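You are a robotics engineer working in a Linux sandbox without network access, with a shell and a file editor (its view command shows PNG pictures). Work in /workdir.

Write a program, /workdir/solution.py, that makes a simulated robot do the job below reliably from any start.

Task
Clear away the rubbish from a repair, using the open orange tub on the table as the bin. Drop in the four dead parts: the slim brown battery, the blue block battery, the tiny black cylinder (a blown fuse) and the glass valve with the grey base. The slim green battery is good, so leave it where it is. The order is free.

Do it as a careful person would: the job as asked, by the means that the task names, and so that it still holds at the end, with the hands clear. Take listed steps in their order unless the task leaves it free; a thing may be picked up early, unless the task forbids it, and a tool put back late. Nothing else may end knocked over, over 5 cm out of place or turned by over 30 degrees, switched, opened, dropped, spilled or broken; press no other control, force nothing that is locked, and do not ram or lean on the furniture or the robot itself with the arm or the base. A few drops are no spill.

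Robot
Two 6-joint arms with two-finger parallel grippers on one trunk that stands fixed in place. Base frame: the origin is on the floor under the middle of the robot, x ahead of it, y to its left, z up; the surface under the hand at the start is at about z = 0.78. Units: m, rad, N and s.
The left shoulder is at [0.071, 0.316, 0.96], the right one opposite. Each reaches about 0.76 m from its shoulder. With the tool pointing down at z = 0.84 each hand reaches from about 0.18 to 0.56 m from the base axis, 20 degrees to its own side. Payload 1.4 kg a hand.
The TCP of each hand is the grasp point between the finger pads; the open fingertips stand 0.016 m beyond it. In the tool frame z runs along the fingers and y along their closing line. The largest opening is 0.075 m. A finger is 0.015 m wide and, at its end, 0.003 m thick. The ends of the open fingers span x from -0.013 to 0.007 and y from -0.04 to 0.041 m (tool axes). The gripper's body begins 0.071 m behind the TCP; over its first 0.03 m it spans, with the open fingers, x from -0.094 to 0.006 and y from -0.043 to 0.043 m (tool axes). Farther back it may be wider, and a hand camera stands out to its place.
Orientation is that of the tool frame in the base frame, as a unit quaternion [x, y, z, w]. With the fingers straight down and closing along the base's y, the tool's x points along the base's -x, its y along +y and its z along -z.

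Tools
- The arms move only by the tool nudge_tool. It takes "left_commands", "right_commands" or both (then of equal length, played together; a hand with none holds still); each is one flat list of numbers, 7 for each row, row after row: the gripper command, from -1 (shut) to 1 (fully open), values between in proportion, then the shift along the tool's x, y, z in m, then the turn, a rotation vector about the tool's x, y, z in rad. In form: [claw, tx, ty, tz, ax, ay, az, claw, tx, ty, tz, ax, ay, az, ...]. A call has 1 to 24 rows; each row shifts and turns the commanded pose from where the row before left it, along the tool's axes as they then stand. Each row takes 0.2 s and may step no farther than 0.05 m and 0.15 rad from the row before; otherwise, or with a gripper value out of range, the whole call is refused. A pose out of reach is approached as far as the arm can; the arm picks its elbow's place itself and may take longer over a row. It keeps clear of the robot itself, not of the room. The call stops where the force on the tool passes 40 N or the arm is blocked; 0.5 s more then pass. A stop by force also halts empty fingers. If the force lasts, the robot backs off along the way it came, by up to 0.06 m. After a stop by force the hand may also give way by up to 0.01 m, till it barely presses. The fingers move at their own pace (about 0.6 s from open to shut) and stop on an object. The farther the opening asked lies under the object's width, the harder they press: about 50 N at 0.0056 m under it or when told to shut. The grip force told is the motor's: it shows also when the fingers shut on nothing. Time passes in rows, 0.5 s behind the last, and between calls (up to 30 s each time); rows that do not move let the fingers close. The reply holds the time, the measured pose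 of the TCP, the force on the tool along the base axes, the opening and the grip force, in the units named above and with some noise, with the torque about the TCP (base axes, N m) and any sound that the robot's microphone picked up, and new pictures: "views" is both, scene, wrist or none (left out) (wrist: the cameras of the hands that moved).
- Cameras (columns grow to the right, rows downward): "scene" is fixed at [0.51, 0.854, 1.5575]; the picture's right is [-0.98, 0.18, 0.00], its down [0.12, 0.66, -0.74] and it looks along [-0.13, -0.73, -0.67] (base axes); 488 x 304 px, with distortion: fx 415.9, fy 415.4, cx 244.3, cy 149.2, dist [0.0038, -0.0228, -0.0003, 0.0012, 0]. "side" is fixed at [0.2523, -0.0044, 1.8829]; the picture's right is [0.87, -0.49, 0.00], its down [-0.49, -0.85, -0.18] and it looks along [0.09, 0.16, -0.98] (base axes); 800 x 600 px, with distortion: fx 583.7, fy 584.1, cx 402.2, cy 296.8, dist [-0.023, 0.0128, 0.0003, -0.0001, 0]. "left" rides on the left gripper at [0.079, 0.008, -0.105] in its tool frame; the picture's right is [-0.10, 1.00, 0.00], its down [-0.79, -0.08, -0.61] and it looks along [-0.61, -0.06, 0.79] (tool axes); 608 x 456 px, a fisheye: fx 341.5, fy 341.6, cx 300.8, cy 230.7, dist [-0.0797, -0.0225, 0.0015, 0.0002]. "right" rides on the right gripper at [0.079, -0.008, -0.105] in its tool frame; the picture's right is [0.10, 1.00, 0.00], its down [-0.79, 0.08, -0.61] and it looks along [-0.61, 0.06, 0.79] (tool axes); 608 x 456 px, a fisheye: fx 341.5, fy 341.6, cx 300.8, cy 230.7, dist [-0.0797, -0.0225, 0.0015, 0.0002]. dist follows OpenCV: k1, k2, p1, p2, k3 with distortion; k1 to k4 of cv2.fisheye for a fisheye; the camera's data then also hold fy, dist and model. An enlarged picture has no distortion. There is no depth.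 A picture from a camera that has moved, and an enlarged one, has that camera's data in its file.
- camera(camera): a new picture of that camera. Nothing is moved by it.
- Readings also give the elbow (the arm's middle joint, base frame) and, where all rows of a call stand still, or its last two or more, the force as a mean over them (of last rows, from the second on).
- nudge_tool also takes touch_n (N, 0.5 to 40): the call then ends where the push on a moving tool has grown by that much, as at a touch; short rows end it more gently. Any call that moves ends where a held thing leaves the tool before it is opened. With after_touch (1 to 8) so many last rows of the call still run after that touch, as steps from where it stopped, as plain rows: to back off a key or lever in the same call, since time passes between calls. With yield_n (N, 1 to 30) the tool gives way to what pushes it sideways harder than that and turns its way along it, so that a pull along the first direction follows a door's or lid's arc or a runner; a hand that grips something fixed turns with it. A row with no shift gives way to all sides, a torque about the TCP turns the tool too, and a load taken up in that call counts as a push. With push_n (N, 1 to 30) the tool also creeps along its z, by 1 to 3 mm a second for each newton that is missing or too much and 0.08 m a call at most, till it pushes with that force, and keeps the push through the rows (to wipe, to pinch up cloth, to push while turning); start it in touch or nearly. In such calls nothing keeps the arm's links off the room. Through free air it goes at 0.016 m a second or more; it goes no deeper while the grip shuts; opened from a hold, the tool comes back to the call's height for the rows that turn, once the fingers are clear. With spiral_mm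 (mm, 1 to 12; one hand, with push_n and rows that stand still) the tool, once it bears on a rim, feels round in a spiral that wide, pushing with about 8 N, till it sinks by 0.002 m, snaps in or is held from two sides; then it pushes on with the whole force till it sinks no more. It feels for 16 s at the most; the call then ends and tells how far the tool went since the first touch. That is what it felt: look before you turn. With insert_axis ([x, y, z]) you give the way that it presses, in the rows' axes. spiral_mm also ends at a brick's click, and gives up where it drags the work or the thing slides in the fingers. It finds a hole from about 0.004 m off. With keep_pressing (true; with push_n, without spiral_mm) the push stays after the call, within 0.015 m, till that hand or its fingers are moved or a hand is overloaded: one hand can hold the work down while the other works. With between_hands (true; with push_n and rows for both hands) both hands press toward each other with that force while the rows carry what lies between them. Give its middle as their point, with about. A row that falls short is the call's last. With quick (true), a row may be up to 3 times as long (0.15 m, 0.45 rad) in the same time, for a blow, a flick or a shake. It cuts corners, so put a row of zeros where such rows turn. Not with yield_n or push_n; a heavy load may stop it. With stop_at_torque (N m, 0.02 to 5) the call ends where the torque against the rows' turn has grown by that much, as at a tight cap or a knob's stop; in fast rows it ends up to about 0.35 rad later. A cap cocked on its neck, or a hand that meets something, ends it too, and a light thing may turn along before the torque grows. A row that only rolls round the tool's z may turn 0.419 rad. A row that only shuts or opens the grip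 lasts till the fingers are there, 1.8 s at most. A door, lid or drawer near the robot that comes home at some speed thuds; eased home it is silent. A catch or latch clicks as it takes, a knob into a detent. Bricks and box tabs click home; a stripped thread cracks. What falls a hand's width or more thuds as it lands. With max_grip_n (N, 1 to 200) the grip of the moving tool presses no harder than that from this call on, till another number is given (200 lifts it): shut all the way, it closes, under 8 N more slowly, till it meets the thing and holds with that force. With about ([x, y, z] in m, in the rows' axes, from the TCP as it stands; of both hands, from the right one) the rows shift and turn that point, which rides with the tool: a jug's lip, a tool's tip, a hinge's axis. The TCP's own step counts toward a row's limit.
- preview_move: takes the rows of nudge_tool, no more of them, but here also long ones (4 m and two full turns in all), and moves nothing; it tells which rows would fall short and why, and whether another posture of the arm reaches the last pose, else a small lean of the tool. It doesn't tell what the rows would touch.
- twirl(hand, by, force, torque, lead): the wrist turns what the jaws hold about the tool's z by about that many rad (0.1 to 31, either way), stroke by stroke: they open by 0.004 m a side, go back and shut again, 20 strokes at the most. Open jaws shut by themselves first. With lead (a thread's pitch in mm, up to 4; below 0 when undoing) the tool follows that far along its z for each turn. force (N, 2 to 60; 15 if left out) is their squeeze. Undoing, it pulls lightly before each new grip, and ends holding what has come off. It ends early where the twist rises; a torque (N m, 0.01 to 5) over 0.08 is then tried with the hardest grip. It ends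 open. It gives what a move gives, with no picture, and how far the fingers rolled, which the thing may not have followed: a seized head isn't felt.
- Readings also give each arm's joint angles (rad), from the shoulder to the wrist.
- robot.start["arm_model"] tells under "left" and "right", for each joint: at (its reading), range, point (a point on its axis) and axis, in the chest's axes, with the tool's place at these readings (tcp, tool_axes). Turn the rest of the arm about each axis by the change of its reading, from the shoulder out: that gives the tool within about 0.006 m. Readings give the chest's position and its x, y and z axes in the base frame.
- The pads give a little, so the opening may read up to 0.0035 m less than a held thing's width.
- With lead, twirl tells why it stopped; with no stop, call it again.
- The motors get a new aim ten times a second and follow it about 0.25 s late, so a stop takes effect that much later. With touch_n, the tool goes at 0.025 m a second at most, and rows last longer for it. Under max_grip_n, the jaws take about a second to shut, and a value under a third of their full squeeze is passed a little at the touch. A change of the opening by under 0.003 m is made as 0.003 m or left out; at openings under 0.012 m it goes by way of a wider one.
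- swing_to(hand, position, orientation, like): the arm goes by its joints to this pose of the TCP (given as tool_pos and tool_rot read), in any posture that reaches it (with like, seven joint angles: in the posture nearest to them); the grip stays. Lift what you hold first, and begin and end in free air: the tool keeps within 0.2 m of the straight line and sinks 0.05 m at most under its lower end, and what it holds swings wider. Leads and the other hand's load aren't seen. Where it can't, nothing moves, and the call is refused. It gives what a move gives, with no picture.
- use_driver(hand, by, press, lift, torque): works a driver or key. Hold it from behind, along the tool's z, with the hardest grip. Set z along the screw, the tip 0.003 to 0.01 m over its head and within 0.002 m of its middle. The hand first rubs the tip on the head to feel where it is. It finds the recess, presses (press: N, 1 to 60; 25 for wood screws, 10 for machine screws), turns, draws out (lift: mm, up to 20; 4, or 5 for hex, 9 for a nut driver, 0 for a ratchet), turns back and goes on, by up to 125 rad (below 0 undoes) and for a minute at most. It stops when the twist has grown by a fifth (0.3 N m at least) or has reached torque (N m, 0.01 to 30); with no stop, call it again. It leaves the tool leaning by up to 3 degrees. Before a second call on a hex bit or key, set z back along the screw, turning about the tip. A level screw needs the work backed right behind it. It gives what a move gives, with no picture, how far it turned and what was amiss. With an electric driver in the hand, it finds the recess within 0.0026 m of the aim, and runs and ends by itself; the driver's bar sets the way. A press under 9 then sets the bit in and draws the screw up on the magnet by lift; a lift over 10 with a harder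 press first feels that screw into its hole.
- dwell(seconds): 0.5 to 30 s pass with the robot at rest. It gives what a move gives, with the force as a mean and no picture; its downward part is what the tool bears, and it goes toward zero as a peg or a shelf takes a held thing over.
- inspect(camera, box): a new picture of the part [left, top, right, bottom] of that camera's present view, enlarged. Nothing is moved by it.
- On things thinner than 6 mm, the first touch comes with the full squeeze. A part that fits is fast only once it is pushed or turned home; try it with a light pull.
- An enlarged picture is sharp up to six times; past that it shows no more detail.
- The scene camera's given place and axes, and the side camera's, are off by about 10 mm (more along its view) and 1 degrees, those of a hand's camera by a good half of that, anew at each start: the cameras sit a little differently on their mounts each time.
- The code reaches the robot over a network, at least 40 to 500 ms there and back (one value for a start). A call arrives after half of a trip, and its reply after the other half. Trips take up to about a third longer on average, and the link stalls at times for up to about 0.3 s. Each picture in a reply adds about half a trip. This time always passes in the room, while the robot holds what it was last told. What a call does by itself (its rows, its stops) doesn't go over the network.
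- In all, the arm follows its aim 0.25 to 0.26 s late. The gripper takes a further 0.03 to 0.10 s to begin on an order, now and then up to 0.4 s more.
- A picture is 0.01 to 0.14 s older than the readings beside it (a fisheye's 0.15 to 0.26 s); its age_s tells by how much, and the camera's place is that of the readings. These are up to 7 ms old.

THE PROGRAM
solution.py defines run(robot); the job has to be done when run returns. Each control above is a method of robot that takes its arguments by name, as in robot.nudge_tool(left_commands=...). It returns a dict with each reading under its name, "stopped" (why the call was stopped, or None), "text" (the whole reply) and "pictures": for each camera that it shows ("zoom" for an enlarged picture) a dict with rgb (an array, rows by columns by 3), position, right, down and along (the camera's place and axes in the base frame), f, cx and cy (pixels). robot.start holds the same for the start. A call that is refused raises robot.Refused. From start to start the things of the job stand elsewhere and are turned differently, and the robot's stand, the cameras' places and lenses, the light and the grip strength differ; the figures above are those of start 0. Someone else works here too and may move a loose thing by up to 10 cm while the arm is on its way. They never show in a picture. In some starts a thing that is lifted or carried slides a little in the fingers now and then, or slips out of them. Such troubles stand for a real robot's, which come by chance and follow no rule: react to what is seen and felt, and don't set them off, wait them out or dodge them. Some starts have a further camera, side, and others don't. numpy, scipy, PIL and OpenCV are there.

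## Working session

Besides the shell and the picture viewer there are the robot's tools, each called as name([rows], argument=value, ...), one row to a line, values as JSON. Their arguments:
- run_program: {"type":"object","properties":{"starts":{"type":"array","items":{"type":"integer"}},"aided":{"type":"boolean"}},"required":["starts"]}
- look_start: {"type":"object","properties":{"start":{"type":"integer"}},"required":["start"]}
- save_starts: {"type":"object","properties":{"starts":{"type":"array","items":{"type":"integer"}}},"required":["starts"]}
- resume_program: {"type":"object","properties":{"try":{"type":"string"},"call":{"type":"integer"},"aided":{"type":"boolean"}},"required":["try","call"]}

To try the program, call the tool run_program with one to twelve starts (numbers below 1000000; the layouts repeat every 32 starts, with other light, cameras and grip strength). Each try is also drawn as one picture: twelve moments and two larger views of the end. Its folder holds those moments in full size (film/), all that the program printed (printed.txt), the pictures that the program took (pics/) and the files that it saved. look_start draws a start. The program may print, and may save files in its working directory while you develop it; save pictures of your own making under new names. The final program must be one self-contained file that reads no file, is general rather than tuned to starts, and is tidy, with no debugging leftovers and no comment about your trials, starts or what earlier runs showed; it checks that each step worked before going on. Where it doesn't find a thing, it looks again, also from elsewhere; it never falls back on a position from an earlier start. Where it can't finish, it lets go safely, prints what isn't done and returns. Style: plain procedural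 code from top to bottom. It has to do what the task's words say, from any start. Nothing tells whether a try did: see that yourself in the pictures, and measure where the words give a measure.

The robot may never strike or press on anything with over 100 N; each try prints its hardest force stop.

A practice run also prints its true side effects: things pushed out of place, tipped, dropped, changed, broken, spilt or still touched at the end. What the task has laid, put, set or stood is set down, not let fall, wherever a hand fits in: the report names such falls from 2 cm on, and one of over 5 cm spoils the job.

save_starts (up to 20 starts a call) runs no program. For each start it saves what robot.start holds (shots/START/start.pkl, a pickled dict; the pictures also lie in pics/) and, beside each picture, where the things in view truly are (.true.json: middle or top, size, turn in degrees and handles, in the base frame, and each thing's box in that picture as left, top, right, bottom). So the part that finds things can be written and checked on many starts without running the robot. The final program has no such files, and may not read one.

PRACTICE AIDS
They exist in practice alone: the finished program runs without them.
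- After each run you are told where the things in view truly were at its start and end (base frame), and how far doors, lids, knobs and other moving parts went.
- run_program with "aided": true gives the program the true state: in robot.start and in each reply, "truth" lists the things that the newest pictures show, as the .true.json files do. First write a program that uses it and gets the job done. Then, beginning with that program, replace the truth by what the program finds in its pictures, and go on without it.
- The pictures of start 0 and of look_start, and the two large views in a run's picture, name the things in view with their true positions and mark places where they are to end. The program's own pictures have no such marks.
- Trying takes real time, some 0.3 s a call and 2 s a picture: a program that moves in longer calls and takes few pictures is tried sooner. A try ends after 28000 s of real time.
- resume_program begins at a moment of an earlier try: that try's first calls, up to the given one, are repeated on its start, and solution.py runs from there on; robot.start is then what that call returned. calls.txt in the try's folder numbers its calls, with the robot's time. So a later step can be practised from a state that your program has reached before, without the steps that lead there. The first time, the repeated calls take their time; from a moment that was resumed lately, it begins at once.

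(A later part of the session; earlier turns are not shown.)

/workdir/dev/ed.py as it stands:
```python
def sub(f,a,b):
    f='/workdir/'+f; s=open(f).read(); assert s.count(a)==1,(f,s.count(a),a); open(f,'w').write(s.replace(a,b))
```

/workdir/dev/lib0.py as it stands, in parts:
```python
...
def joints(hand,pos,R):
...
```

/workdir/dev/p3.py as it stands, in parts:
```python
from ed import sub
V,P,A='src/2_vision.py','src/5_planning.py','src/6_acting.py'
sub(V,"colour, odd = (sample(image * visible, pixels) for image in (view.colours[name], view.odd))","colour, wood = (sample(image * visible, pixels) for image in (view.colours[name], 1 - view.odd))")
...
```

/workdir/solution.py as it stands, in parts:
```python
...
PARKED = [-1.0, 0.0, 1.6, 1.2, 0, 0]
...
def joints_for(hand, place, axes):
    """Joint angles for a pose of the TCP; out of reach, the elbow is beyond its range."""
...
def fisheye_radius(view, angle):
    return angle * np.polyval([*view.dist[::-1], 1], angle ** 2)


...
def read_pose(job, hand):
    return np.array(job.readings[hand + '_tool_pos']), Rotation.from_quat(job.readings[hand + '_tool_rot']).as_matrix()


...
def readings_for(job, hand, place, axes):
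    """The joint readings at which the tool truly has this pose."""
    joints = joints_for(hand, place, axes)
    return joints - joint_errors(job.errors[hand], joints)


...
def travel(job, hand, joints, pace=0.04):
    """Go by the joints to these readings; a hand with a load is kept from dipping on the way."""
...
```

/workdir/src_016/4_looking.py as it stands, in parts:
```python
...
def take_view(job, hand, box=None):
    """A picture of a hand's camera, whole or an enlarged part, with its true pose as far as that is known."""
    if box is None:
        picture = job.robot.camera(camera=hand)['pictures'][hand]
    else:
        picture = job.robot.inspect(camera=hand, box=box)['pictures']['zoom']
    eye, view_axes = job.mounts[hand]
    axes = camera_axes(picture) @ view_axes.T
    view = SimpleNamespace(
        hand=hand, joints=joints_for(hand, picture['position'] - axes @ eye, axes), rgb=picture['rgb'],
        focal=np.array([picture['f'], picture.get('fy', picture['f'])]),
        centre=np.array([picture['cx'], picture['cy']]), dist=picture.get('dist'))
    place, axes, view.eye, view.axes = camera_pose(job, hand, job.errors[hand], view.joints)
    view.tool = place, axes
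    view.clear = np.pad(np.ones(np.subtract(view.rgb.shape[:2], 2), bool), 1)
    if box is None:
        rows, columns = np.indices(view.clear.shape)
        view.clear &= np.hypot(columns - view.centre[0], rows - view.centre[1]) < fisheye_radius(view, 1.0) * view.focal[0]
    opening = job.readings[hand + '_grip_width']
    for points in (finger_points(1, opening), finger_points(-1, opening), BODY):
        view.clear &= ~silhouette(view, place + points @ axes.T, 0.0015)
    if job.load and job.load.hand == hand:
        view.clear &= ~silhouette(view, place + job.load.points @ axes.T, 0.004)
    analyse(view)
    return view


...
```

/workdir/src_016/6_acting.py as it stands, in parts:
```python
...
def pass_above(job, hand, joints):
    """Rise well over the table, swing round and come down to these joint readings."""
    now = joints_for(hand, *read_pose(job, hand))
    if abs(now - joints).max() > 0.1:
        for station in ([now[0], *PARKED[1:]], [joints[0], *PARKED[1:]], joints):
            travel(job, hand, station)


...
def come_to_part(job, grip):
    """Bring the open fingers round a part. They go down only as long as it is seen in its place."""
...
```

```bash
cd /workdir && cat src/5_*.py src/6_*.py
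```

```text
# ---------------------------------------------------------------- planning

CARRY = 0.12  # hand and load stay this far over the table on their way
HOVER = 0.095  # their height before they go down
SLACK = 0.008  # by this much the fingers open to let go
DETOUR = 8.5  # what a hand-over costs; a fall costs about 1 for each centimetre
PAD = np.array([-0.004, 0, 0.006])  # the point between the pads that is brought to a part
VIEW_EDGE = 0.062  # the hand's camera sees this far along the tool's x
SIGHT_LINE = np.linspace(PAD, [0.079, 0, -0.105], 16)


def cells(points):
    """Column and row in a relief, whose cells are millimetres."""
    return np.clip(np.round(points[..., :2] * 1000 + [0, 800]), 0, [999, 1599]).astype(np.int32)


def relief(job, margin, without=None):
    """Map of the heights that the hand has to stay above, with this margin round all that stands on the table."""
    solids = [(points_of(thing) + UP * (0.02 if name == TUNER else 0.004), True)  # the tuner has a switch on top
              for name, thing in job.things.items() if name not in (TUB, without)]
    solids.append((ROBOT_PLATE, True))
    if TUB in job.things:
        centre = job.things[TUB].centre
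        base, rim = SHAPES[TUB].reshape(2, -1, 3) * [0.98, 0.98, 1] + centre + 0.004 * UP
        solids += [(ring, False) for ring in np.linspace(base, rim, 8)] + [(base, True)]
        solids += [(centre + points, True) for points in job.rubbish]
    heights = np.full((1600, 1000), TABLE, np.float32)
    for points, filled in sorted(solids, key=lambda solid: solid[0][:, 2].max()):
        hull, top = cv2.convexHull(cells(points)), float(points[:, 2].max())
        cv2.polylines(heights, [hull], True, top, 1 + round(2000 * margin))
        if filled:
            cv2.fillConvexPoly(heights, hull, top)
    return heights


def clearance(heights, places, axes, points):
    """How far the tool could sink from each pose before one of these points, which ride with it, is stopped."""
    at = places[..., None, :] + points @ np.swapaxes(axes, -1, -2)
    column, row = np.moveaxis(cells(at), -1, 0)
    return (at[..., 2] - heights[row, column]).min(-1)


def leeway(job, hand, places, axes):
    """How far the joints stay from their limits, for each pose."""
    joints = readings_for(job, hand, places, axes)
    return np.minimum(joints - JOINT_LOW, JOINT_HIGH - joints).min(-1)


def bearing(hand, place):
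    x, y, _ = place - shoulder(hand)
    return np.arctan2(y, x)


def viewpoint(place, axes, points):
    """The place, or one level with it and farther back from which the hand's camera has these points in its picture."""
    backward = axes[:, 0] * [1, 1, 0]
    return place + max(((points - place) @ axes[:, 0]).max() - VIEW_EDGE, 0) * backward / (backward @ backward)


def way_is_free(heights, grip):
    """Whether the open hand can come down to a part, and the part go up with it, without meeting anything."""
    places = np.vstack(np.linspace(grip.places[:-1], grip.places[1:], 10))
    return (clearance(heights, places, grip.axes, grip.outline).min() > 0
            and clearance(heights, places[:-1], grip.axes, grip.points).min() > 0)


def plan_grips(job, hand, part):
    """For each slant of the hand, the best way to take a part with the closing line level."""
    body = points_of(part)
    height = body[:, 2].max() - TABLE
    outward = bearing(hand, part.centre)
    headings = (outward + np.radians(np.arange(-105, 106, 15)) if is_round(part)
                else part.heading + np.arange(4) * np.pi / 2)
    plans = {}
    for trouble, (extra, margin) in enumerate([(0.026, 0.012), (0.02, 0.006), (0.014, 0.003)]):
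        heights = relief(job, margin, without=part.name)
        for pitch in np.radians(np.arange(-15, 71, 5)):
            for heading in headings:
                axes = turn('ZY', heading, -pitch) @ DOWNWARD
                width = np.ptp(body @ axes[:, 1])
                opening = min(width + extra, WIDEST)
                tips = (finger_points(1, opening) @ axes[2]).min()
                place = np.append(part.centre[:2], TABLE + 0.8 * height - 0.004) - axes @ PAD
                place[2] = max(place[2], TABLE + min(0.005, 0.2 * height) - tips)
                away = (UP - axes[:, 2]) / (1 - axes[2, 2])
                rises = CARRY, TABLE + height + 0.008 - place[2] - tips
                places = np.array([viewpoint(place + rise * away, axes, body) for rise in rises] + [place])
                room = leeway(job, hand, places, axes).min()
                if width > 0.06 or room < 0.04:
                    continue
                grip = SimpleNamespace(
                    hand=hand, name=part.name, aim=part, anchor=part.centre.copy(), axes=axes, places=places,
                    opening=opening, outline=hand_points(opening), points=(body - place) @ axes, width=width)
                tried = sum(weight for other, weight in job.setbacks[part.name] if np.trace(axes.T @ other) > 2.9)
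                grip.cost = (trouble + tried + abs(pitch - 0.2) + 0.5 * (1 - np.cos(heading - outward)) + 40 * width
                             + ramp(room, 0.2, 0.04) + 1.5 * (clearance(heights, place, axes, SIGHT_LINE) < 0))
                if (pitch not in plans or grip.cost < plans[pitch].cost) and way_is_free(heights, grip):
                    plans[pitch] = grip
    return list(plans.values())


def list_releases(job, load, spots, most_tilt):
    """The ways to bring a load straight down onto one of these spots and to open the fingers there."""
    hand = load.hand
    heading, pitch, roll = np.radians(np.mgrid[-60:61:20, 0:76:5, -40:41:40].reshape(3, -1))
    axes = turn('ZYZ', bearing(hand, spots.mean(0)) + heading, -pitch, roll) @ DOWNWARD
    tilt = np.arccos(np.clip(axes[:, 2] @ load.axes[2], -1, 1))
    awkward = 40 * np.ptp(SHAPES[load.name][:, 2]) * tilt + 0.5 * abs(roll) + 0.3 * abs(heading) + 0.5 * pitch
    which, spot = np.indices((len(axes), len(spots))).reshape(2, -1)
    high = spots[spot] - axes[which] @ load.points.mean(0)
    points = np.vstack([hand_points(load.width + SLACK), load.points])
    high[:, 2] = TABLE + HOVER - (axes[:, 2] @ points.T).min(1)[which]
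    keep = (leeway(job, hand, high, axes[which]) > 0.04) & (tilt[which] < most_tilt)
    axes, awkward, high = axes[which[keep]], awkward[which[keep]], high[keep]
    heights, batches = relief(job, 0.004), np.array_split(np.arange(len(high)), 100)
    sink = np.concatenate([clearance(heights, high[batch], axes[batch], points) for batch in batches])
    low = high - np.outer(sink - 0.002, UP)
    room = leeway(job, hand, np.stack([high, low]), axes).min(0)
    bodies = np.float32(load.points) @ np.float32(axes).transpose(0, 2, 1)
    bodies += low[:, None]
    cost = awkward + ramp(room, 0.2, 0.04) + 100 * HEAVINESS[load.name] * (bodies[..., 2].mean(1) - TABLE)
    cost[(room < 0.04) | (bodies[..., 2].min(1) > TABLE + 0.062)] = np.inf
    return SimpleNamespace(axes=axes, high=high, low=low, bodies=bodies, cost=cost)


def best_release(load, ways, aim):
    """The cheapest way as a plan, with a first place that is short of the spot and gives a view of it."""
    if not np.isfinite(ways.cost).any():
        return None
    k = ways.cost.argmin()
    axes, outward = ways.axes[k], bearing(load.hand, ways.high[k])
    short = ways.high[k] + [-0.05 * np.cos(outward), -0.05 * np.sin(outward), CARRY - HOVER]
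    short = viewpoint(short, axes, points_of(aim) if aim else ways.bodies[k])
    return SimpleNamespace(hand=load.hand, aim=aim, anchor=aim and aim.centre.copy(), axes=axes, cost=ways.cost[k],
                           places=np.array([short, ways.high[k], ways.low[k]]), bottom=ways.bodies[k, :, 2].min())


def plan_into_tub(job, load):
    """The load is to fall clear of the wall, and to leave a patch of the floor for the tall valve."""
    tub = job.things[TUB]
    spots = np.mgrid[-4:5, -4:5, 0:1].reshape(3, -1).T * 0.007
    ways = list_releases(job, load, tub.centre + spots[np.linalg.norm(spots, axis=1) < 0.03], np.inf)
    prints = ways.bodies[:, ::3, :2] - tub.centre[:2]
    ways.cost += 150 * HEAVINESS[load.name] * (np.linalg.norm(prints, axis=2).max(1) - 0.038).clip(0)
    if VALVE not in job.done + [load.name]:
        widest = np.zeros(len(prints))
        for patch in turned((0.023, 0))[::4, :2]:
            gaps = [np.linalg.norm(points[:, :2] - patch, axis=1).min() for points in job.rubbish]
            widest = np.maximum(widest, np.linalg.norm(prints - patch, axis=2).min(1).clip(0, min(gaps, default=1)))
        ways.cost += 3 * ramp(widest, 0.025, 0.01)
    return best_release(load, ways, tub)


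def plan_hand_over(job, load):
    """A way to stand the load on the table where the other hand can take it, if that one is nearer to the tub."""
    other = min(HANDS, key=lambda hand: np.linalg.norm(job.things[TUB].centre - shoulder(hand)))
    spots = np.mgrid[0.3:0.56:0.02, -0.14:0.15:0.02, TABLE:TABLE:1j].reshape(3, -1).T
    table = cv2.convexHull(cells(np.array([sighting.thing.centre for sighting in job.sightings])))
    column, row = cells(spots).T
    spots = spots[(relief(job, 0.045, without=load.name)[row, column] < TABLE + 0.001)
                  & (np.linalg.norm((spots - shoulder(other))[:, :2], axis=1) < 0.56)
                  & [cv2.pointPolygonTest(table, (float(c), float(r)), False) > 0 for c, r in zip(column, row)]]
    if other == load.hand or not len(spots):
        return None
    ways = list_releases(job, load, spots, 0.03)
    ways.cost += DETOUR
    return best_release(load, ways, None)


def plan_delivery(job, load):
    plans = [plan_into_tub(job, load)]
    if not plans[0] or plans[0].cost > DETOUR + 2:
        plans.append(plan_hand_over(job, load))
    return min(filter(None, plans), key=lambda plan: plan.cost, default=None)


def choose_grip(job, part):
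    """The grip that best suits both the part's place and where it has to go."""
    best, best_cost = None, np.inf
    for grip in sorted((g for hand in HANDS for g in plan_grips(job, hand, part)), key=lambda g: g.cost):
        plan = plan_delivery(job, grip)
        if plan and grip.cost + plan.cost < best_cost:
            best, best_cost = grip, grip.cost + plan.cost
    return best
# ---------------------------------------------------------------- handling

TRIES = 10


def rest(job, hand, seconds, **options):
    nudge(job, hand, np.zeros((round(seconds / 0.2), 6)), **options)


def pass_above(job, hand, joints):
    """Rise well over the table, swing round and come down to these joint readings."""
    now = joints_for(hand, *read_pose(job, hand))
    if abs(now - joints).max() > 0.1:
        for station in ([now[0], *PARKED[1:]], [joints[0], *PARKED[1:]], joints):
            travel(job, hand, station)


def park(job, hand):
    pass_above(job, hand, own_side(hand, PARKED))


def load_points(job):
    place, axes = true_pose(job, job.load.hand)
    return place + job.load.points @ axes.T


def note_landing(job):
    """The load has left the fingers. If that was over the tub, it now lies in there, on the floor or on other parts."""
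    name, points = job.load.name, load_points(job) - job.things[TUB].centre
    if np.linalg.norm(points.mean(0)[:2]) < 0.04:
        core = 0.3 * points + 0.7 * points.mean(0)
        support = max((other[0, 2] for other in job.rubbish if footprints_meet(core, other)), default=TUB_FLOOR)
        points[:, 2] = support + min(np.ptp(points[:, 2]), np.ptp(SHAPES[name][:, 2]))
        job.rubbish.append(points)
        job.done.append(name)
    job.load = None


def holding(job):
    """Whether the load is still between the fingers."""
    if job.load:
        rest(job, job.load.hand, 0.6)
        if job.readings[job.load.hand + '_grip_width'] < 0.006:
            print(f'The {job.load.name} slipped out of the fingers.')
            note_landing(job)
    return job.load is not None


def approach(job, plan, stage):
    """Go to one of a plan's places and correct by what is seen there. Gives 'there', 'unseen', 'moved' or 'stopped'."""
    for attempt in range(3):
        move = creep if stage == 2 and attempt == 0 else settle
        if not move(job, plan.hand, plan.places[stage], plan.axes):
            return 'stopped'
        seen = look(job, plan.hand, plan.aim)
        if plan.aim:
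            if not seen:
                return 'unseen'
            if job.things[plan.aim.name] is not plan.aim:
                return 'moved'
            plan.places, plan.anchor = plan.places + plan.aim.centre - plan.anchor, plan.aim.centre.copy()
        if np.linalg.norm(true_pose(job, plan.hand)[0] - plan.places[stage]) < 0.004:
            break
    return 'there'


def retreat(job, plan):
    """Go back from a plan's last place the way the hand came. A load may have swung, so it is lifted higher."""
    settle(job, plan.hand, plan.places[1] + UP * (0.02 if job.load else 0), plan.axes)
    glide(job, plan.hand, plan.places[0], plan.axes)


def come_to_part(job, grip):
    """Bring the open fingers round a part. They go down only as long as it is seen in its place."""
    for stage in range(3):
        outcome = approach(job, grip, stage)
        if outcome in ('moved', 'stopped') or (outcome == 'unseen' and stage < 2):
            return outcome
        if stage < 2 and not way_is_free(relief(job, 0.001, without=grip.name), grip):
            return 'moved'
    return 'there'


def take(job, grip):
    """Grip a part and lift it. Gives 'held', or what came between."""
    hand = grip.hand
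    job.openings[hand] = grip.opening
    pass_above(job, hand, readings_for(job, hand, grip.places[0], grip.axes))
    outcome = come_to_part(job, grip)
    if outcome == 'there':
        job.openings[hand] = 0
        rest(job, hand, 2.0, max_grip_n=SQUEEZE[grip.name])
        width = job.readings[hand + '_grip_width']
        if abs(width - grip.width) < 0.006:
            place, axes = true_pose(job, hand)
            grip.points = (points_of(job.things.pop(grip.name)) - place) @ axes
            grip.points[:, 1] -= grip.points[:, 1].mean()
            job.load = grip
        else:
            outcome, job.openings[hand] = 'missed', max(grip.opening, width + 2 * SLACK)
            rest(job, hand, 0.8)
    if true_pose(job, hand)[0][2] < grip.places[1][2] + 0.02:
        retreat(job, grip)
    if job.load:
        outcome = 'held' if holding(job) else 'slipped'
    return outcome


def let_go(job):
    hand = job.load.hand
    job.openings[hand] = job.readings[hand + '_grip_width'] + SLACK
    note_landing(job)
    rest(job, hand, 1.2)


def carry(job, place, axes):
    """Take the load to a pose. True unless stopped."""
    return not travel(job, job.load.hand, readings_for(job, job.load.hand, place, axes), pace=0.02)


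def find_tub(job):
    """Look for the tub from farther back, with the load in the hand. True if it was seen."""
    hand = job.load.hand
    for pitch, back, aside in ((0.6, 0.14, 0), (0.3, 0.06, 0), (0.6, 0.22, 0), (0.5, 0.1, 0.2), (0.5, 0.1, -0.2)):
        tub = job.things[TUB]
        outward = bearing(hand, tub.centre) + aside
        distance = np.linalg.norm((tub.centre - shoulder(hand))[:2]) - back
        axes = turn('ZY', outward, -pitch) @ DOWNWARD
        place = shoulder(hand) + distance * np.array([np.cos(outward), np.sin(outward), 0])
        place[2] = TABLE + CARRY + 0.02 - (np.vstack([job.load.outline, job.load.points]) @ axes[2]).min()
        if leeway(job, hand, place, axes) > 0.04:
            if not carry(job, place, axes):
                return False
            if look(job, hand, tub):
                return True
    return False


def deliver(job, plan, just_seen):
    """Bring the load down as planned and let it go. Gives 'delivered', or what came between."""
    hand = plan.hand
    if not carry(job, plan.places[0], plan.axes):
        return 'stopped'
    for stage in range(2):
        outcome = approach(job, plan, stage)
        if outcome in ('moved', 'stopped') or (outcome == 'unseen' and stage == 1 and not just_seen):
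            glide(job, hand, plan.places[0], plan.axes)
            return outcome
    creep(job, hand, plan.places[2], plan.axes)
    points = load_points(job)
    low_enough = max(plan.bottom + 0.008, TABLE + (0 if not plan.aim else 0.028 if job.load.name == VALVE else 0.04))
    outcome = 'stopped'
    if holding(job) and points[:, 2].min() < low_enough:
        let_go(job)
        outcome = 'delivered'
    elif job.load and plan.aim:
        points[:, 2] = points[:, 2].min()
        job.rubbish.append(points - plan.aim.centre)
    retreat(job, plan)
    return outcome


def put_back(job):
    """Stand the load where it was taken."""
    grip = job.load
    hover, near, place = grip.places
    if carry(job, hover, grip.axes) and settle(job, grip.hand, near, grip.axes):
        creep(job, grip.hand, place, grip.axes)
    let_go(job)
    retreat(job, grip)


def clear_away(job, name):
    """One try at bringing a part into the tub. False if the table has to be looked over again."""
    for _ in range(3):
        grip = choose_grip(job, job.things[name])
        if not grip:
            print(f'No way was found to take the {name}.')
            return True
        for hand in HANDS:
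            if hand != grip.hand:
                park(job, hand)
        outcome = take(job, grip)
        print(f'Taking the {name} with the {grip.hand} hand: {outcome}.')
        job.setbacks[name].append((grip.axes, {'held': 0, 'moved': 0.3, 'slipped': 0.3}.get(outcome, 1)))
        if outcome != 'moved':
            break
    if outcome != 'held':
        return False
    for _ in range(5):
        plan = plan_delivery(job, grip)
        if not plan:
            break
        outcome = deliver(job, plan, just_seen=outcome == 'unseen')
        print(f'Bringing the {name} to {"the tub" if plan.aim else "the other hand"}: {outcome}.')
        lost = outcome == 'unseen' and not find_tub(job)
        if not holding(job):
            return outcome == 'delivered' and name in job.done
        if lost:
            break
    put_back(job)
    job.setbacks[name].append((grip.axes, 1))
    return False


def run(robot):
    job = SimpleNamespace(
        robot=robot, readings=robot.start, mounts={}, openings={hand: WIDEST for hand in HANDS},
        errors={hand: np.zeros(15) for hand in HANDS}, fingertips={hand: [] for hand in HANDS},
        sightings=[], things={}, load=None, rubbish=[], done=[], setbacks={name: [] for name in PARTS})
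    for hand in HANDS:
        place, axes = read_pose(job, hand)
        picture = robot.start['pictures'][hand]
        job.mounts[hand] = ((picture['position'] - place) @ axes, axes.T @ camera_axes(picture))
    for hand in HANDS:
        place, axes = read_pose(job, hand)
        glide(job, hand, place + 0.06 * UP, axes, pace=0.03)
        travel(job, hand, own_side(hand, PARKED))

    for tries_left in reversed(range(TRIES + 1)):
        survey(job)
        on_table = [name for name in PARTS if name in job.things]
        job.done = [name for name in job.done if name not in on_table]
        if not on_table or TUB not in job.things or not tries_left:
            break
        for name in sorted(on_table, key=lambda name: sum(weight for _, weight in job.setbacks[name]) // 2):
            if not clear_away(job, name):
                break
        for hand in HANDS:
            park(job, hand)

    for name in PARTS:
        if name in job.done:
            print(f'The {name} is in the tub.')
        elif name in job.things:
            print(f'Not done: the {name} is still on the table.')
        else:
            print(f'Not done: the {name} was not put into the tub, and is not to be seen on the table.')
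```

```bash
cd /workdir && ls runs | grep 016; for s in 141 143 154; do echo == $s; cat runs/016_start$s/printed.txt | head -30; done; awk 'length>120{print FILENAME": "FNR": "length}' src/*.py
```

```text
016_start132
016_start140
016_start141
016_start142
016_start143
016_start149
016_start151
016_start152
016_start154
016_start156
016_start157
016_start159
== 141
The blue block battery slipped out of the fingers.
Taking the blue block battery with the right hand: slipped.
Taking the blue block battery with the right hand: held.
Bringing the blue block battery to the tub: delivered.
Taking the fuse with the right hand: held.
Bringing the fuse to the tub: delivered.
Taking the brown battery with the left hand: held.
Bringing the brown battery to the tub: moved.
Bringing the brown battery to the tub: delivered.
Taking the valve with the right hand: held.
Bringing the valve to the tub: delivered.
The blue block battery is in the tub.
The fuse is in the tub.
The brown battery is in the tub.
The valve is in the tub.
== 143
Taking the blue block battery with the right hand: held.
Bringing the blue block battery to the tub: delivered.
Taking the fuse with the right hand: held.
Bringing the fuse to the tub: delivered.
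Taking the brown battery with the left hand: held.
Bringing the brown battery to the tub: delivered.
The valve slipped out of the fingers.
Taking the valve with the right hand: slipped.
The valve slipped out of the fingers.
Taking the valve with the right hand: slipped.
Taking the valve with the right hand: held.
Bringing the valve to the tub: delivered.
The blue block battery is in the tub.
The fuse is in the tub.
The brown battery is in the tub.
The valve is in the tub.
== 154
The blue block battery slipped out of the fingers.
Taking the blue block battery with the left hand: slipped.
The blue block battery slipped out of the fingers.
Taking the blue block battery with the left hand: slipped.
Taking the blue block battery with the left hand: held.
Bringing the blue block battery to the tub: delivered.
Taking the fuse with the left hand: held.
Bringing the fuse to the tub: delivered.
Taking the brown battery with the left hand: held.
Bringing the brown battery to the tub: delivered.
Taking the valve with the left hand: held.
Bringing the valve to the tub: delivered.
The blue block battery is in the tub.
The fuse is in the tub.
The brown battery is in the tub.
The valve is in the tub.
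src/4_looking.py: 27: 123
```

```bash
cd /workdir && ls runs/016_start143 && wc -l runs/016_start143/trace.txt && tail -n 90 runs/016_start143/trace.txt | cut -c1-200; cat dev/wrap.py
```

```text
calls.txt
film
film.png
log.pkl
pics
printed.txt
solution.py
trace.txt
89 runs/016_start143/trace.txt
#48 SURVEY {'tub': 5.02, 'tune': 3.39, 'gree': 4.09, 'blue': 3.68, 'valv': 2.75, 'fuse': 5.43, 'brow': 3.17} {} tub[2, 0, 0] tune[5, -2, 0] gree[3, -1, -1] blue[1, 1, 0] valv[1, -1, 0] fuse[3, 0, 0] b
#48 GRIP blue block battery right pitch 20 cost 1.4 open 51 5s
#53  look r fuse 0.99 d222 [1, -1, 1] blue 0.91 d246 [1, -1, 1] brow 0.71 d248 [1, -1, 1] tub 0.96 d297 [0, -1, 1] gree 0.99 d343 [1, -1, 1]
#56  look r fuse 1.00 d129 [0, 1, 0] blue 0.94 d159 [0, 1, 0] brow 0.77 d158 [0, 1, 0] tub 0.98 d235 [0, 1, 0] gree 0.98 d291 [0, 1, 0]
#59  creep 3 [1, 1, 1] True [0.0, -0.2, 1.1]
#60  look r fuse 0.99 d114 [0, 0, 0] blue 0.95 d146 [0, 0, 0] brow 0.78 d147 [0, 0, 0] tub 0.99 d228 [0, 0, 0]
#61  closed 25 22.2 tub[2, 0, 0] tune[5, -1, 0] gree[3, 0, -1] blue[2, 2, -1] valv[1, 0, 0] fuse[3, 1, 0] brow[3, 1, -1]
#65  settle 4 [0, 0, 4] True
#67 PRINT Taking the blue block battery with the right hand: held.
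#67 DELIVER pitch 30 bottom 27 cost 6.9 tub
#73  look r tub 0.93 d234 [0, 1, 1] valv 0.74 d227 [0, 1, 1] gree 0.99 d308 [0, 1, 1]
#78  look r tub 0.90 d186 [-1, 1, 0] gree 0.99 d253 [-1, 1, 0]
#89  creep 11 [0, -1, -2] True [1.7, 0.1, 0.0]
#91  release low 24 belief-truth [2, -1, 2] age 0 tub [1, -1, 0] true z 36
#95 -> delivered
#95 PRINT Bringing the blue block battery to the tub: delivered.
#95 GRIP fuse right pitch 25 cost 0.8 open 41 8s
#101  look r fuse 0.99 d245 [0, 0, 0] brow 0.69 d277 [0, 0, 0] valv 0.71 d274 [-1, 0, 0] tub 0.98 d311 [0, 0, 0] gree 0.98 d403 [0, 0, 0]
#104  look r fuse 0.98 d167 [0, 0, 0] brow 0.76 d208 [0, 0, 0] tub 0.99 d260 [0, 0, 0] gree 0.97 d347 [0, 0, 0]
#108  creep 4 [-4, -2, -4] True [-4.8, -2.3, 0.3]
#109  look r fuse 0.95 d148 [0, 0, 0] tub 0.99 d249 [0, 0, 0]
#114  look r fuse 0.95 d146 [0, 0, 0] tub 0.99 d249 [0, 0, 0] gree 0.97 d335 [0, 0, 0]
#115  closed 15 18.0 tub[0, -2, 0] tune[4, -3, 0] gree[3, -2, -1] valv[1, -1, 0] fuse[3, -1, 0] brow[3, -1, -1]
#119 PRINT Taking the fuse with the right hand: held.
#119 DELIVER pitch 30 bottom 25 cost 2.9 tub
#122  look r brow 0.77 d236 [0, 0, 0] tub 0.92 d242 [0, 0, 0] gree 0.98 d345 [0, 0, 0]
#124  look r tub 0.92 d184 [0, 0, 0] brow 0.79 d191 [0, 0, 0] gree 0.98 d288 [0, 0, 0]
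#135  creep 11 [-1, -1, -1] True [0.0, -0.6, 0.7]
#137  release low 22 belief-truth [1, -3, -1] age 0 tub [0, -3, 0] true z 37
#141 -> delivered
#141 PRINT Bringing the fuse to the tub: delivered.
#141 GRIP brown battery left pitch 45 cost 1.1 open 39 6s
#149  look l brow 0.81 d242 [0, -1, 0] gree 0.98 d325 [0, -1, 0] tub 0.95 d349 [1, 0, 0]
#152  look l brow 0.80 d153 [0, 0, 0] gree 0.98 d249 [0, 0, 0] tub 0.98 d272 [0, 0, 0] valv 0.53 d354 [1, 0, 0]
#158  creep 6 [-1, 1, -1] True [-4.0, 1.9, 1.3]
#159  look l brow 0.66 d132 [0, 0, 0] gree 0.94 d230 [0, 0, 0] valv 0.57 d339 [0, 0, 0]
#160  closed 13 16.5 tub[0, -3, 0] tune[6, -3, 0] gree[3, -2, -1] valv[0, -1, 0] brow[1, -2, -1]
#165 PRINT Taking the brown battery with the left hand: held.
#165 DELIVER pitch 45 bottom 6 cost 4.3 tub
#168  look l gree 0.99 d226 [0, 0, 0] tub 0.95 d274 [0, 0, 0] valv 0.75 d369 [0, 0, 0]
#172  settle 4 [0, 0, 4] True
#173  look l tub 0.97 d155 [0, 0, 2] valv 0.77 d255 [0, -1, 2]
#189  creep 16 [-1, 1, -1] True [-3.5, 1.7, 0.7]
#191  release low 5 belief-truth [1, -2, 0] age 0 tub [1, -4, 0] true z 29
#196  settle 4 [0, 1, 4] True
#197 -> delivered
#197 PRINT Bringing the brown battery to the tub: delivered.
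#197 GRIP valve right pitch 40 cost 1.7 open 55 5s
#205  look r valv 0.69 d289 [0, 0, 0] tub 0.96 d384 [0, 0, 0]
#210  look r valv 0.74 d179 [0, 0, 0] tub 0.95 d298 [0, 0, 0]
#217  creep 7 [-1, -1, 0] True [-1.3, -0.5, 1.0]
#218  look r valv 0.67 d153 [0, 0, 0] tub 0.96 d273 [0, 0, 0]
#219  closed 28 13.1 tub[1, -4, 0] tune[8, -3, 0] gree[4, -3, -1] valv[1, -2, 0]
#220 STOP stopped in row 6 (right hand): the held thing left the tool; the commanded pose is now the measured one {}
#220  settle 1 [-2, -1, -10] False
#222 PRINT The valve slipped out of the fingers.
#222 PRINT Taking the valve with the right hand: slipped.
#269 SURVEY {'tub': 4.85, 'tune': 3.36, 'gree': 4.09, 'valv': 2.72, 'blue': 0.0, 'fuse': 0.0, 'brow': 0.44} {} tub[2, -3, 0] tune[7, -3, 0] gree[3, -3, -1] valv[0, -3, 0]
#269 GRIP valve right pitch 30 cost 1.5 open 55 7s
#274  look r valv 0.75 d272 [0, 0, 0] tub 0.96 d394 [0, 0, 0]
#279  look r valv 0.72 d186 [0, 0, 0] tub 0.94 d329 [0, 0, 0]
#286  creep 7 [0, 0, 0] True [-0.2, -0.1, 2.3]
#287  look r valv 0.66 d158 [0, 0, 0] tub 0.97 d308 [0, 0, 0]
#288  closed 28 11.7 tub[1, -3, 0] tune[7, -3, 0] gree[3, -3, -1] valv[-1, -3, 0]
#289 STOP stopped in row 6 (right hand): the held thing left the tool; the commanded pose is now the measured one {}
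#289  settle 1 [-3, 1, -11] False
#291 PRINT The valve slipped out of the fingers.
#291 PRINT Taking the valve with the right hand: slipped.
#338 SURVEY {'tub': 4.97, 'tune': 3.41, 'gree': 4.08, 'valv': 2.68, 'blue': 0.0, 'fuse': 0.09, 'brow': 0.39} {} tub[1, -2, 0] tune[7, -3, 0] gree[3, -3, -1] valv[0, -2, 0]
#338 GRIP valve right pitch 30 cost 1.6 open 55 7s
#343  look r valv 0.71 d267 [0, 0, 0] tub 0.97 d354 [0, 0, 0]
#346  look r valv 0.75 d180 [0, 0, 0] tub 0.93 d292 [0, 0, 0] gree 0.98 d406 [0, 0, 0]
#353  creep 7 [-2, -1, -3] True [-1.5, 0.0, 1.0]
#354  look r valv 0.72 d152 [0, 0, 0] tub 0.96 d271 [0, 0, 0]
#355  closed 29 9.9 tub[1, -3, 0] tune[7, -3, 0] gree[3, -3, -1] valv[0, -2, 0]
#361 PRINT Taking the valve with the right hand: held.
#361 DELIVER pitch 30 bottom 26 cost 8.7 tub
#364  look r tub 0.95 d286 [0, 0, 0] gree 0.99 d396 [0, 0, 0]
#367  look r tub 0.95 d233 [0, 0, 0] gree 0.99 d338 [0, 0, 0]
#378  creep 11 [-1, -1, 0] True [-3.1, -1.9, 0.0]
#380  release low 26 belief-truth [1, -3, -1] age 0 tub [1, -3, 0] true z 68
#383 -> delivered
#383 PRINT Bringing the valve to the tub: delivered.
#430 SURVEY {'tub': 4.96, 'tune': 3.36, 'gree': 4.09, 'blue': 0.0, 'valv': 0.0, 'fuse': 0.0, 'brow': 0.44} {} tub[1, -3, 0] tune[6, -3, 0] gree[3, -3, -1]
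#430 PRINT The blue block battery is in the tub.
#430 PRINT The fuse is in the tub.
#430 PRINT The brown battery is in the tub.
#430 PRINT The valve is in the tub.
#430 real 1329 cpu 165


# ======== DEV WRAPPER ========
import pickle,time
np.set_printoptions(precision=3,suppress=True,linewidth=200)
NAME={'dead battery tub':TUB,'tuner':TUNER,'rechargeable cell':GOOD,'9V battery':BLOCK,'fuse carrier':FUSE,'leaked alkaline cell':CELL,'amplifier valve':VALVE}
LOG=[]; TRUTH={}; OUT=open('trace.txt','w'); N=[0]
def say(*a): print('#%d'%N[0],*a,file=OUT,flush=True)
class Spy:
    def __init__(s,r): s.r=r; s.start=r.start; s.note(r.start)
    def note(s,r):
        for t in r.get('truth') or []:
            if t['name'] in NAME and not (t['name']=='fuse carrier' and t['centre'][1]>0.5 and t['centre'][0]>0.6): TRUTH[NAME[t['name']]]=dict(t,call=N[0])
    def __getattr__(s,n):
        def f(**k):
            r=getattr(s.r,n)(**k); N[0]+=1; s.note(r)
            assert N[0]<1100,'too many calls'
            LOG.append(('call',N[0],n,{a:b for a,b in k.items()},{a:b for a,b in r.items() if a!='pictures'}))
            if r.get('stopped'): say('STOP',r['stopped'],{a:b for a,b in k.items() if 'commands' not in a})
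            if 'sound' in r.get('text','') or 'thud' in r.get('text',''): say('SOUND',[l for l in r['text'].split('\n') if 'sound' in l or 'thud' in l])
            return r
        return f
def mm(v): return (np.array(v)*1000).round().astype(int).tolist()
def errs(job): return ' '.join('%s%s'%(n[:4],mm(t.centre-TRUTH[n]['centre'])) for n,t in job.things.items() if n in TRUTH)
def snap(job,what):
    import copy
    LOG.append((what,N[0],copy.deepcopy({k:v for k,v in vars(job).items() if k not in('robot','readings')}),{k:v for k,v in job.readings.items() if k!='pictures'},copy.deepcopy(TRUTH)))
_identify,_look,_run,_choose,_into,_rest,_settle,_print=identify,look,run,choose_grip,plan_into_tub,rest,settle,print
def identify(job,S):
    w=_identify(job,S); say('SURVEY',{n[:4]:round(float(v),2) for n,v in w.items()},{n[:4]:t.posture for n,t in job.things.items() if t.posture},errs(job)); snap(job,'survey'); return w
def look(job,hand,aim=None):
    job.aim=aim and aim.name; snap(job,'prelook'); k=len(job.sightings); before={n:t.centre-true_pose(job,hand)[0] for n,t in job.things.items()}; job.aim=aim and aim.name; r=_look(job,hand,aim)
    say(' look',hand[0],' '.join('%s %.2f d%d %s%s'%(s.name[:4],s.score,1000*np.linalg.norm(s.offset),mm(s.thing.centre-true_pose(job,hand)[0]-before[s.name]),'' if sum(x.thing is s.thing for x in job.sightings)>1 else ' NEW') for s in job.sightings[k:]))
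    return r
def choose_grip(job,part):
    t=time.process_time(); g=_choose(job,part)
    say('GRIP',part.name,g and '%s pitch %.0f cost %.1f open %d'%(g.hand,np.degrees(np.arccos(-g.axes[2,2])),g.cost,g.opening*1000),'%.0fs'%(time.process_time()-t)); return g
_deliver,_let_go=deliver,let_go
def deliver(job,p,**k):
    say('DELIVER pitch %.0f bottom %.0f cost %.1f'%(np.degrees(np.arccos(-p.axes[2,2])),(p.bottom-TABLE)*1000,p.cost),p.aim and p.aim.name); r=_deliver(job,p,**k); say('->',r); return r
def let_go(job,*a):
    L=job.load; p,R=true_pose(job,L.hand); pts=p+L.points@R.T
    if TRUTH:
        job.robot.camera(camera=L.hand); t=TRUTH[L.name]; c=p+R@L.points.mean(0)
        say(' release low %d'%(1000*(pts[:,2].min()-TABLE)),'belief-truth',mm(c-t['centre']),'age',N[0]-t['call'],'tub',mm(job.things[TUB].centre-TRUTH[TUB]['centre']),'true z',mm(t['centre'][2]-TABLE))
    _let_go(job,*a)
def rest(job,hand,s,**k):
    _rest(job,hand,s,**k)
    if k: say(' closed',mm(job.readings[hand+'_grip_width']),job.readings[hand+'_grasp_force'],errs(job))
def settle(job,hand,place,axes,**k):
    n=N[0]; r=_settle(job,hand,place,axes,**k); e=true_pose(job,hand)[0]-place
    if not r or np.linalg.norm(e)>0.004: say(' settle',N[0]-n,mm(e),r)
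    return r
_creep=creep
def creep(job,hand,place,axes):
    n=N[0]; r=_creep(job,hand,place,axes); say(' creep',N[0]-n,mm(true_pose(job,hand)[0]-place),r,job.readings[hand+'_wrist_force']); return r
def print(*a,**k):
    _print(*a,**k)
    if not k: say('PRINT',*a)
def run(robot):
    t0=time.time()
    try: _run(Spy(robot))
    finally: say('real %.0f cpu %.0f'%(time.time()-t0,time.process_time())); pickle.dump(LOG,open('log.pkl','wb'))
```

```bash
cd /workdir && grep -h "STOP" runs/01[1-6]*/trace.txt | sed 's/^#[0-9]* //; s/row [0-9]*//' | sort | uniq -c; cat dev/build.py; cat dev/ed.py; grep -h -E "creep.*False" runs/01[56]*/trace.txt | head -20
```

```text
      5 STOP stopped in  (left hand): the held thing left the tool; the commanded pose is now the measured one {}
      4 STOP stopped in  (right hand): the held thing left the tool; the commanded pose is now the measured one {}
import sys,glob
s='\n\n\n'.join(open(f).read().strip('\n') for f in sorted(glob.glob('/workdir/src/*.py')))+'\n'
if len(sys.argv)>1: s+=open('/workdir/dev/wrap.py').read()
for f in sys.argv[2:]: s+=open(f).read()
compile(s,'solution.py','exec'); open('/workdir/solution.py','w').write(s); print(len(s.split('\n')),'lines')
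def sub(f,a,b):
    f='/workdir/'+f; s=open(f).read(); assert s.count(a)==1,(f,s.count(a),a); open(f,'w').write(s.replace(a,b))
#237  creep 14 [-7, -4, 25] False [-9.8, -5.9, -1.1]
#227  creep 14 [3, 3, 15] False [-3.1, -2.4, 1.1]
#342  creep 16 [12, 7, 15] False [-8.6, -4.1, -0.3]
#220  creep 13 [4, 1, 6] False [1.6, 0.6, 9.2]
#370  creep 16 [8, -3, 7] False [-6.8, 2.4, 0.5]
```

```bash
cd /workdir && sed -n 1,200p runs/016_start141/trace.txt | cut -c1-180 | grep -n -B8 -A12 "tub: moved"
```

```text
51-#246  creep 6 [2, -1, 2] True [-1.6, 1.9, 1.3]
52-#247  look l brow 0.71 d144 [1, 0, -1] gree 0.95 d275 [1, -1, -1] tub 0.99 d390 [1, 0, -1]
53-#248  closed 13 16.3 tub[-4, -15, 0] tune[14, -11, 0] gree[4, -14, -1] valv[-10, -12, 0] brow[0, -8, -1]
54-#253 PRINT Taking the brown battery with the left hand: held.
55-#253 DELIVER pitch 60 bottom 25 cost 4.6 tub
56-#257  look l gree 0.99 d240 [0, 0, 0] tub 0.98 d348 [0, 0, 0]
57-#260  look l tub 0.97 d146 [8, 1, 1] NEW
58-#261 -> moved
59:#261 PRINT Bringing the brown battery to the tub: moved.
60-#262 DELIVER pitch 60 bottom 25 cost 4.9 tub
61-#267  look l tub 0.98 d342 [0, 0, 0]
62-#270  look l tub 0.97 d146 [0, 0, 0]
63-#280  creep 10 [0, 0, 1] True [4.7, -3.2, 0.3]
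64-#282  release low 25 belief-truth [-3, -12, 4] age 0 tub [3, -14, 0] true z 46
65-#287  settle 4 [0, 0, 5] True
66-#288 -> delivered
67-#288 PRINT Bringing the brown battery to the tub: delivered.
68-#288 GRIP valve right pitch 55 cost 2.0 open 55 2s
69-#297  look r valv 0.74 d344 [0, 0, 0]
70-#302  look r valv 0.72 d204 [0, 0, 0] tub 0.99 d302 [-1, 0, 0]
71-#312  creep 10 [1, 0, 1] True [-5.3, -0.9, 1.2]
```

```bash
cd /workdir && PYTHONPATH=dev python3 - <<'E'
from ed import sub
sub('src/4_looking.py',"""        view.clear &= np.hypot(columns - view.centre[0], rows - view.centre[1]) < fisheye_radius(view, 1.0) * view.focal[0]
""","""        radius = np.hypot(columns - view.centre[0], rows - view.centre[1])
        view.clear &= radius < fisheye_radius(view, 1.0) * view.focal[0]
""")
sub('src/6_acting.py','''    """Rise well over the table, swing round and come down to these joint readings."""
    now = joints_for(hand, *read_pose(job, hand))
    if abs(now - joints).max() > 0.1:
        for station in ([now[0], *PARKED[1:]], [joints[0], *PARKED[1:]], joints):
            travel(job, hand, station)
''','''    """Rise well over the table, swing round and come down to these joint readings. True unless stopped."""
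    now = joints_for(hand, *read_pose(job, hand))
    stations = [now[0], *PARKED[1:]], [joints[0], *PARKED[1:]], joints
    return abs(now - joints).max() < 0.1 or not any(travel(job, hand, station) for station in stations)
''')
sub('src/6_acting.py','''    pass_above(job, hand, readings_for(job, hand, grip.places[0], grip.axes))
    outcome = come_to_part(job, grip)
''','''    if not pass_above(job, hand, readings_for(job, hand, grip.places[0], grip.axes)):
        return 'stopped'
    outcome = come_to_part(job, grip)
''')
E
python3 dev/build.py && awk 'length>120{print FILENAME": "FNR": "length}' solution.py; python3 -m pyflakes solution.py 2>&1 | head; grep -n -E "open\(|pickle|truth|time\." solution.py; cp -r src src_017
```

```text
1193 lines
python3.13: No module named pyflakes
```

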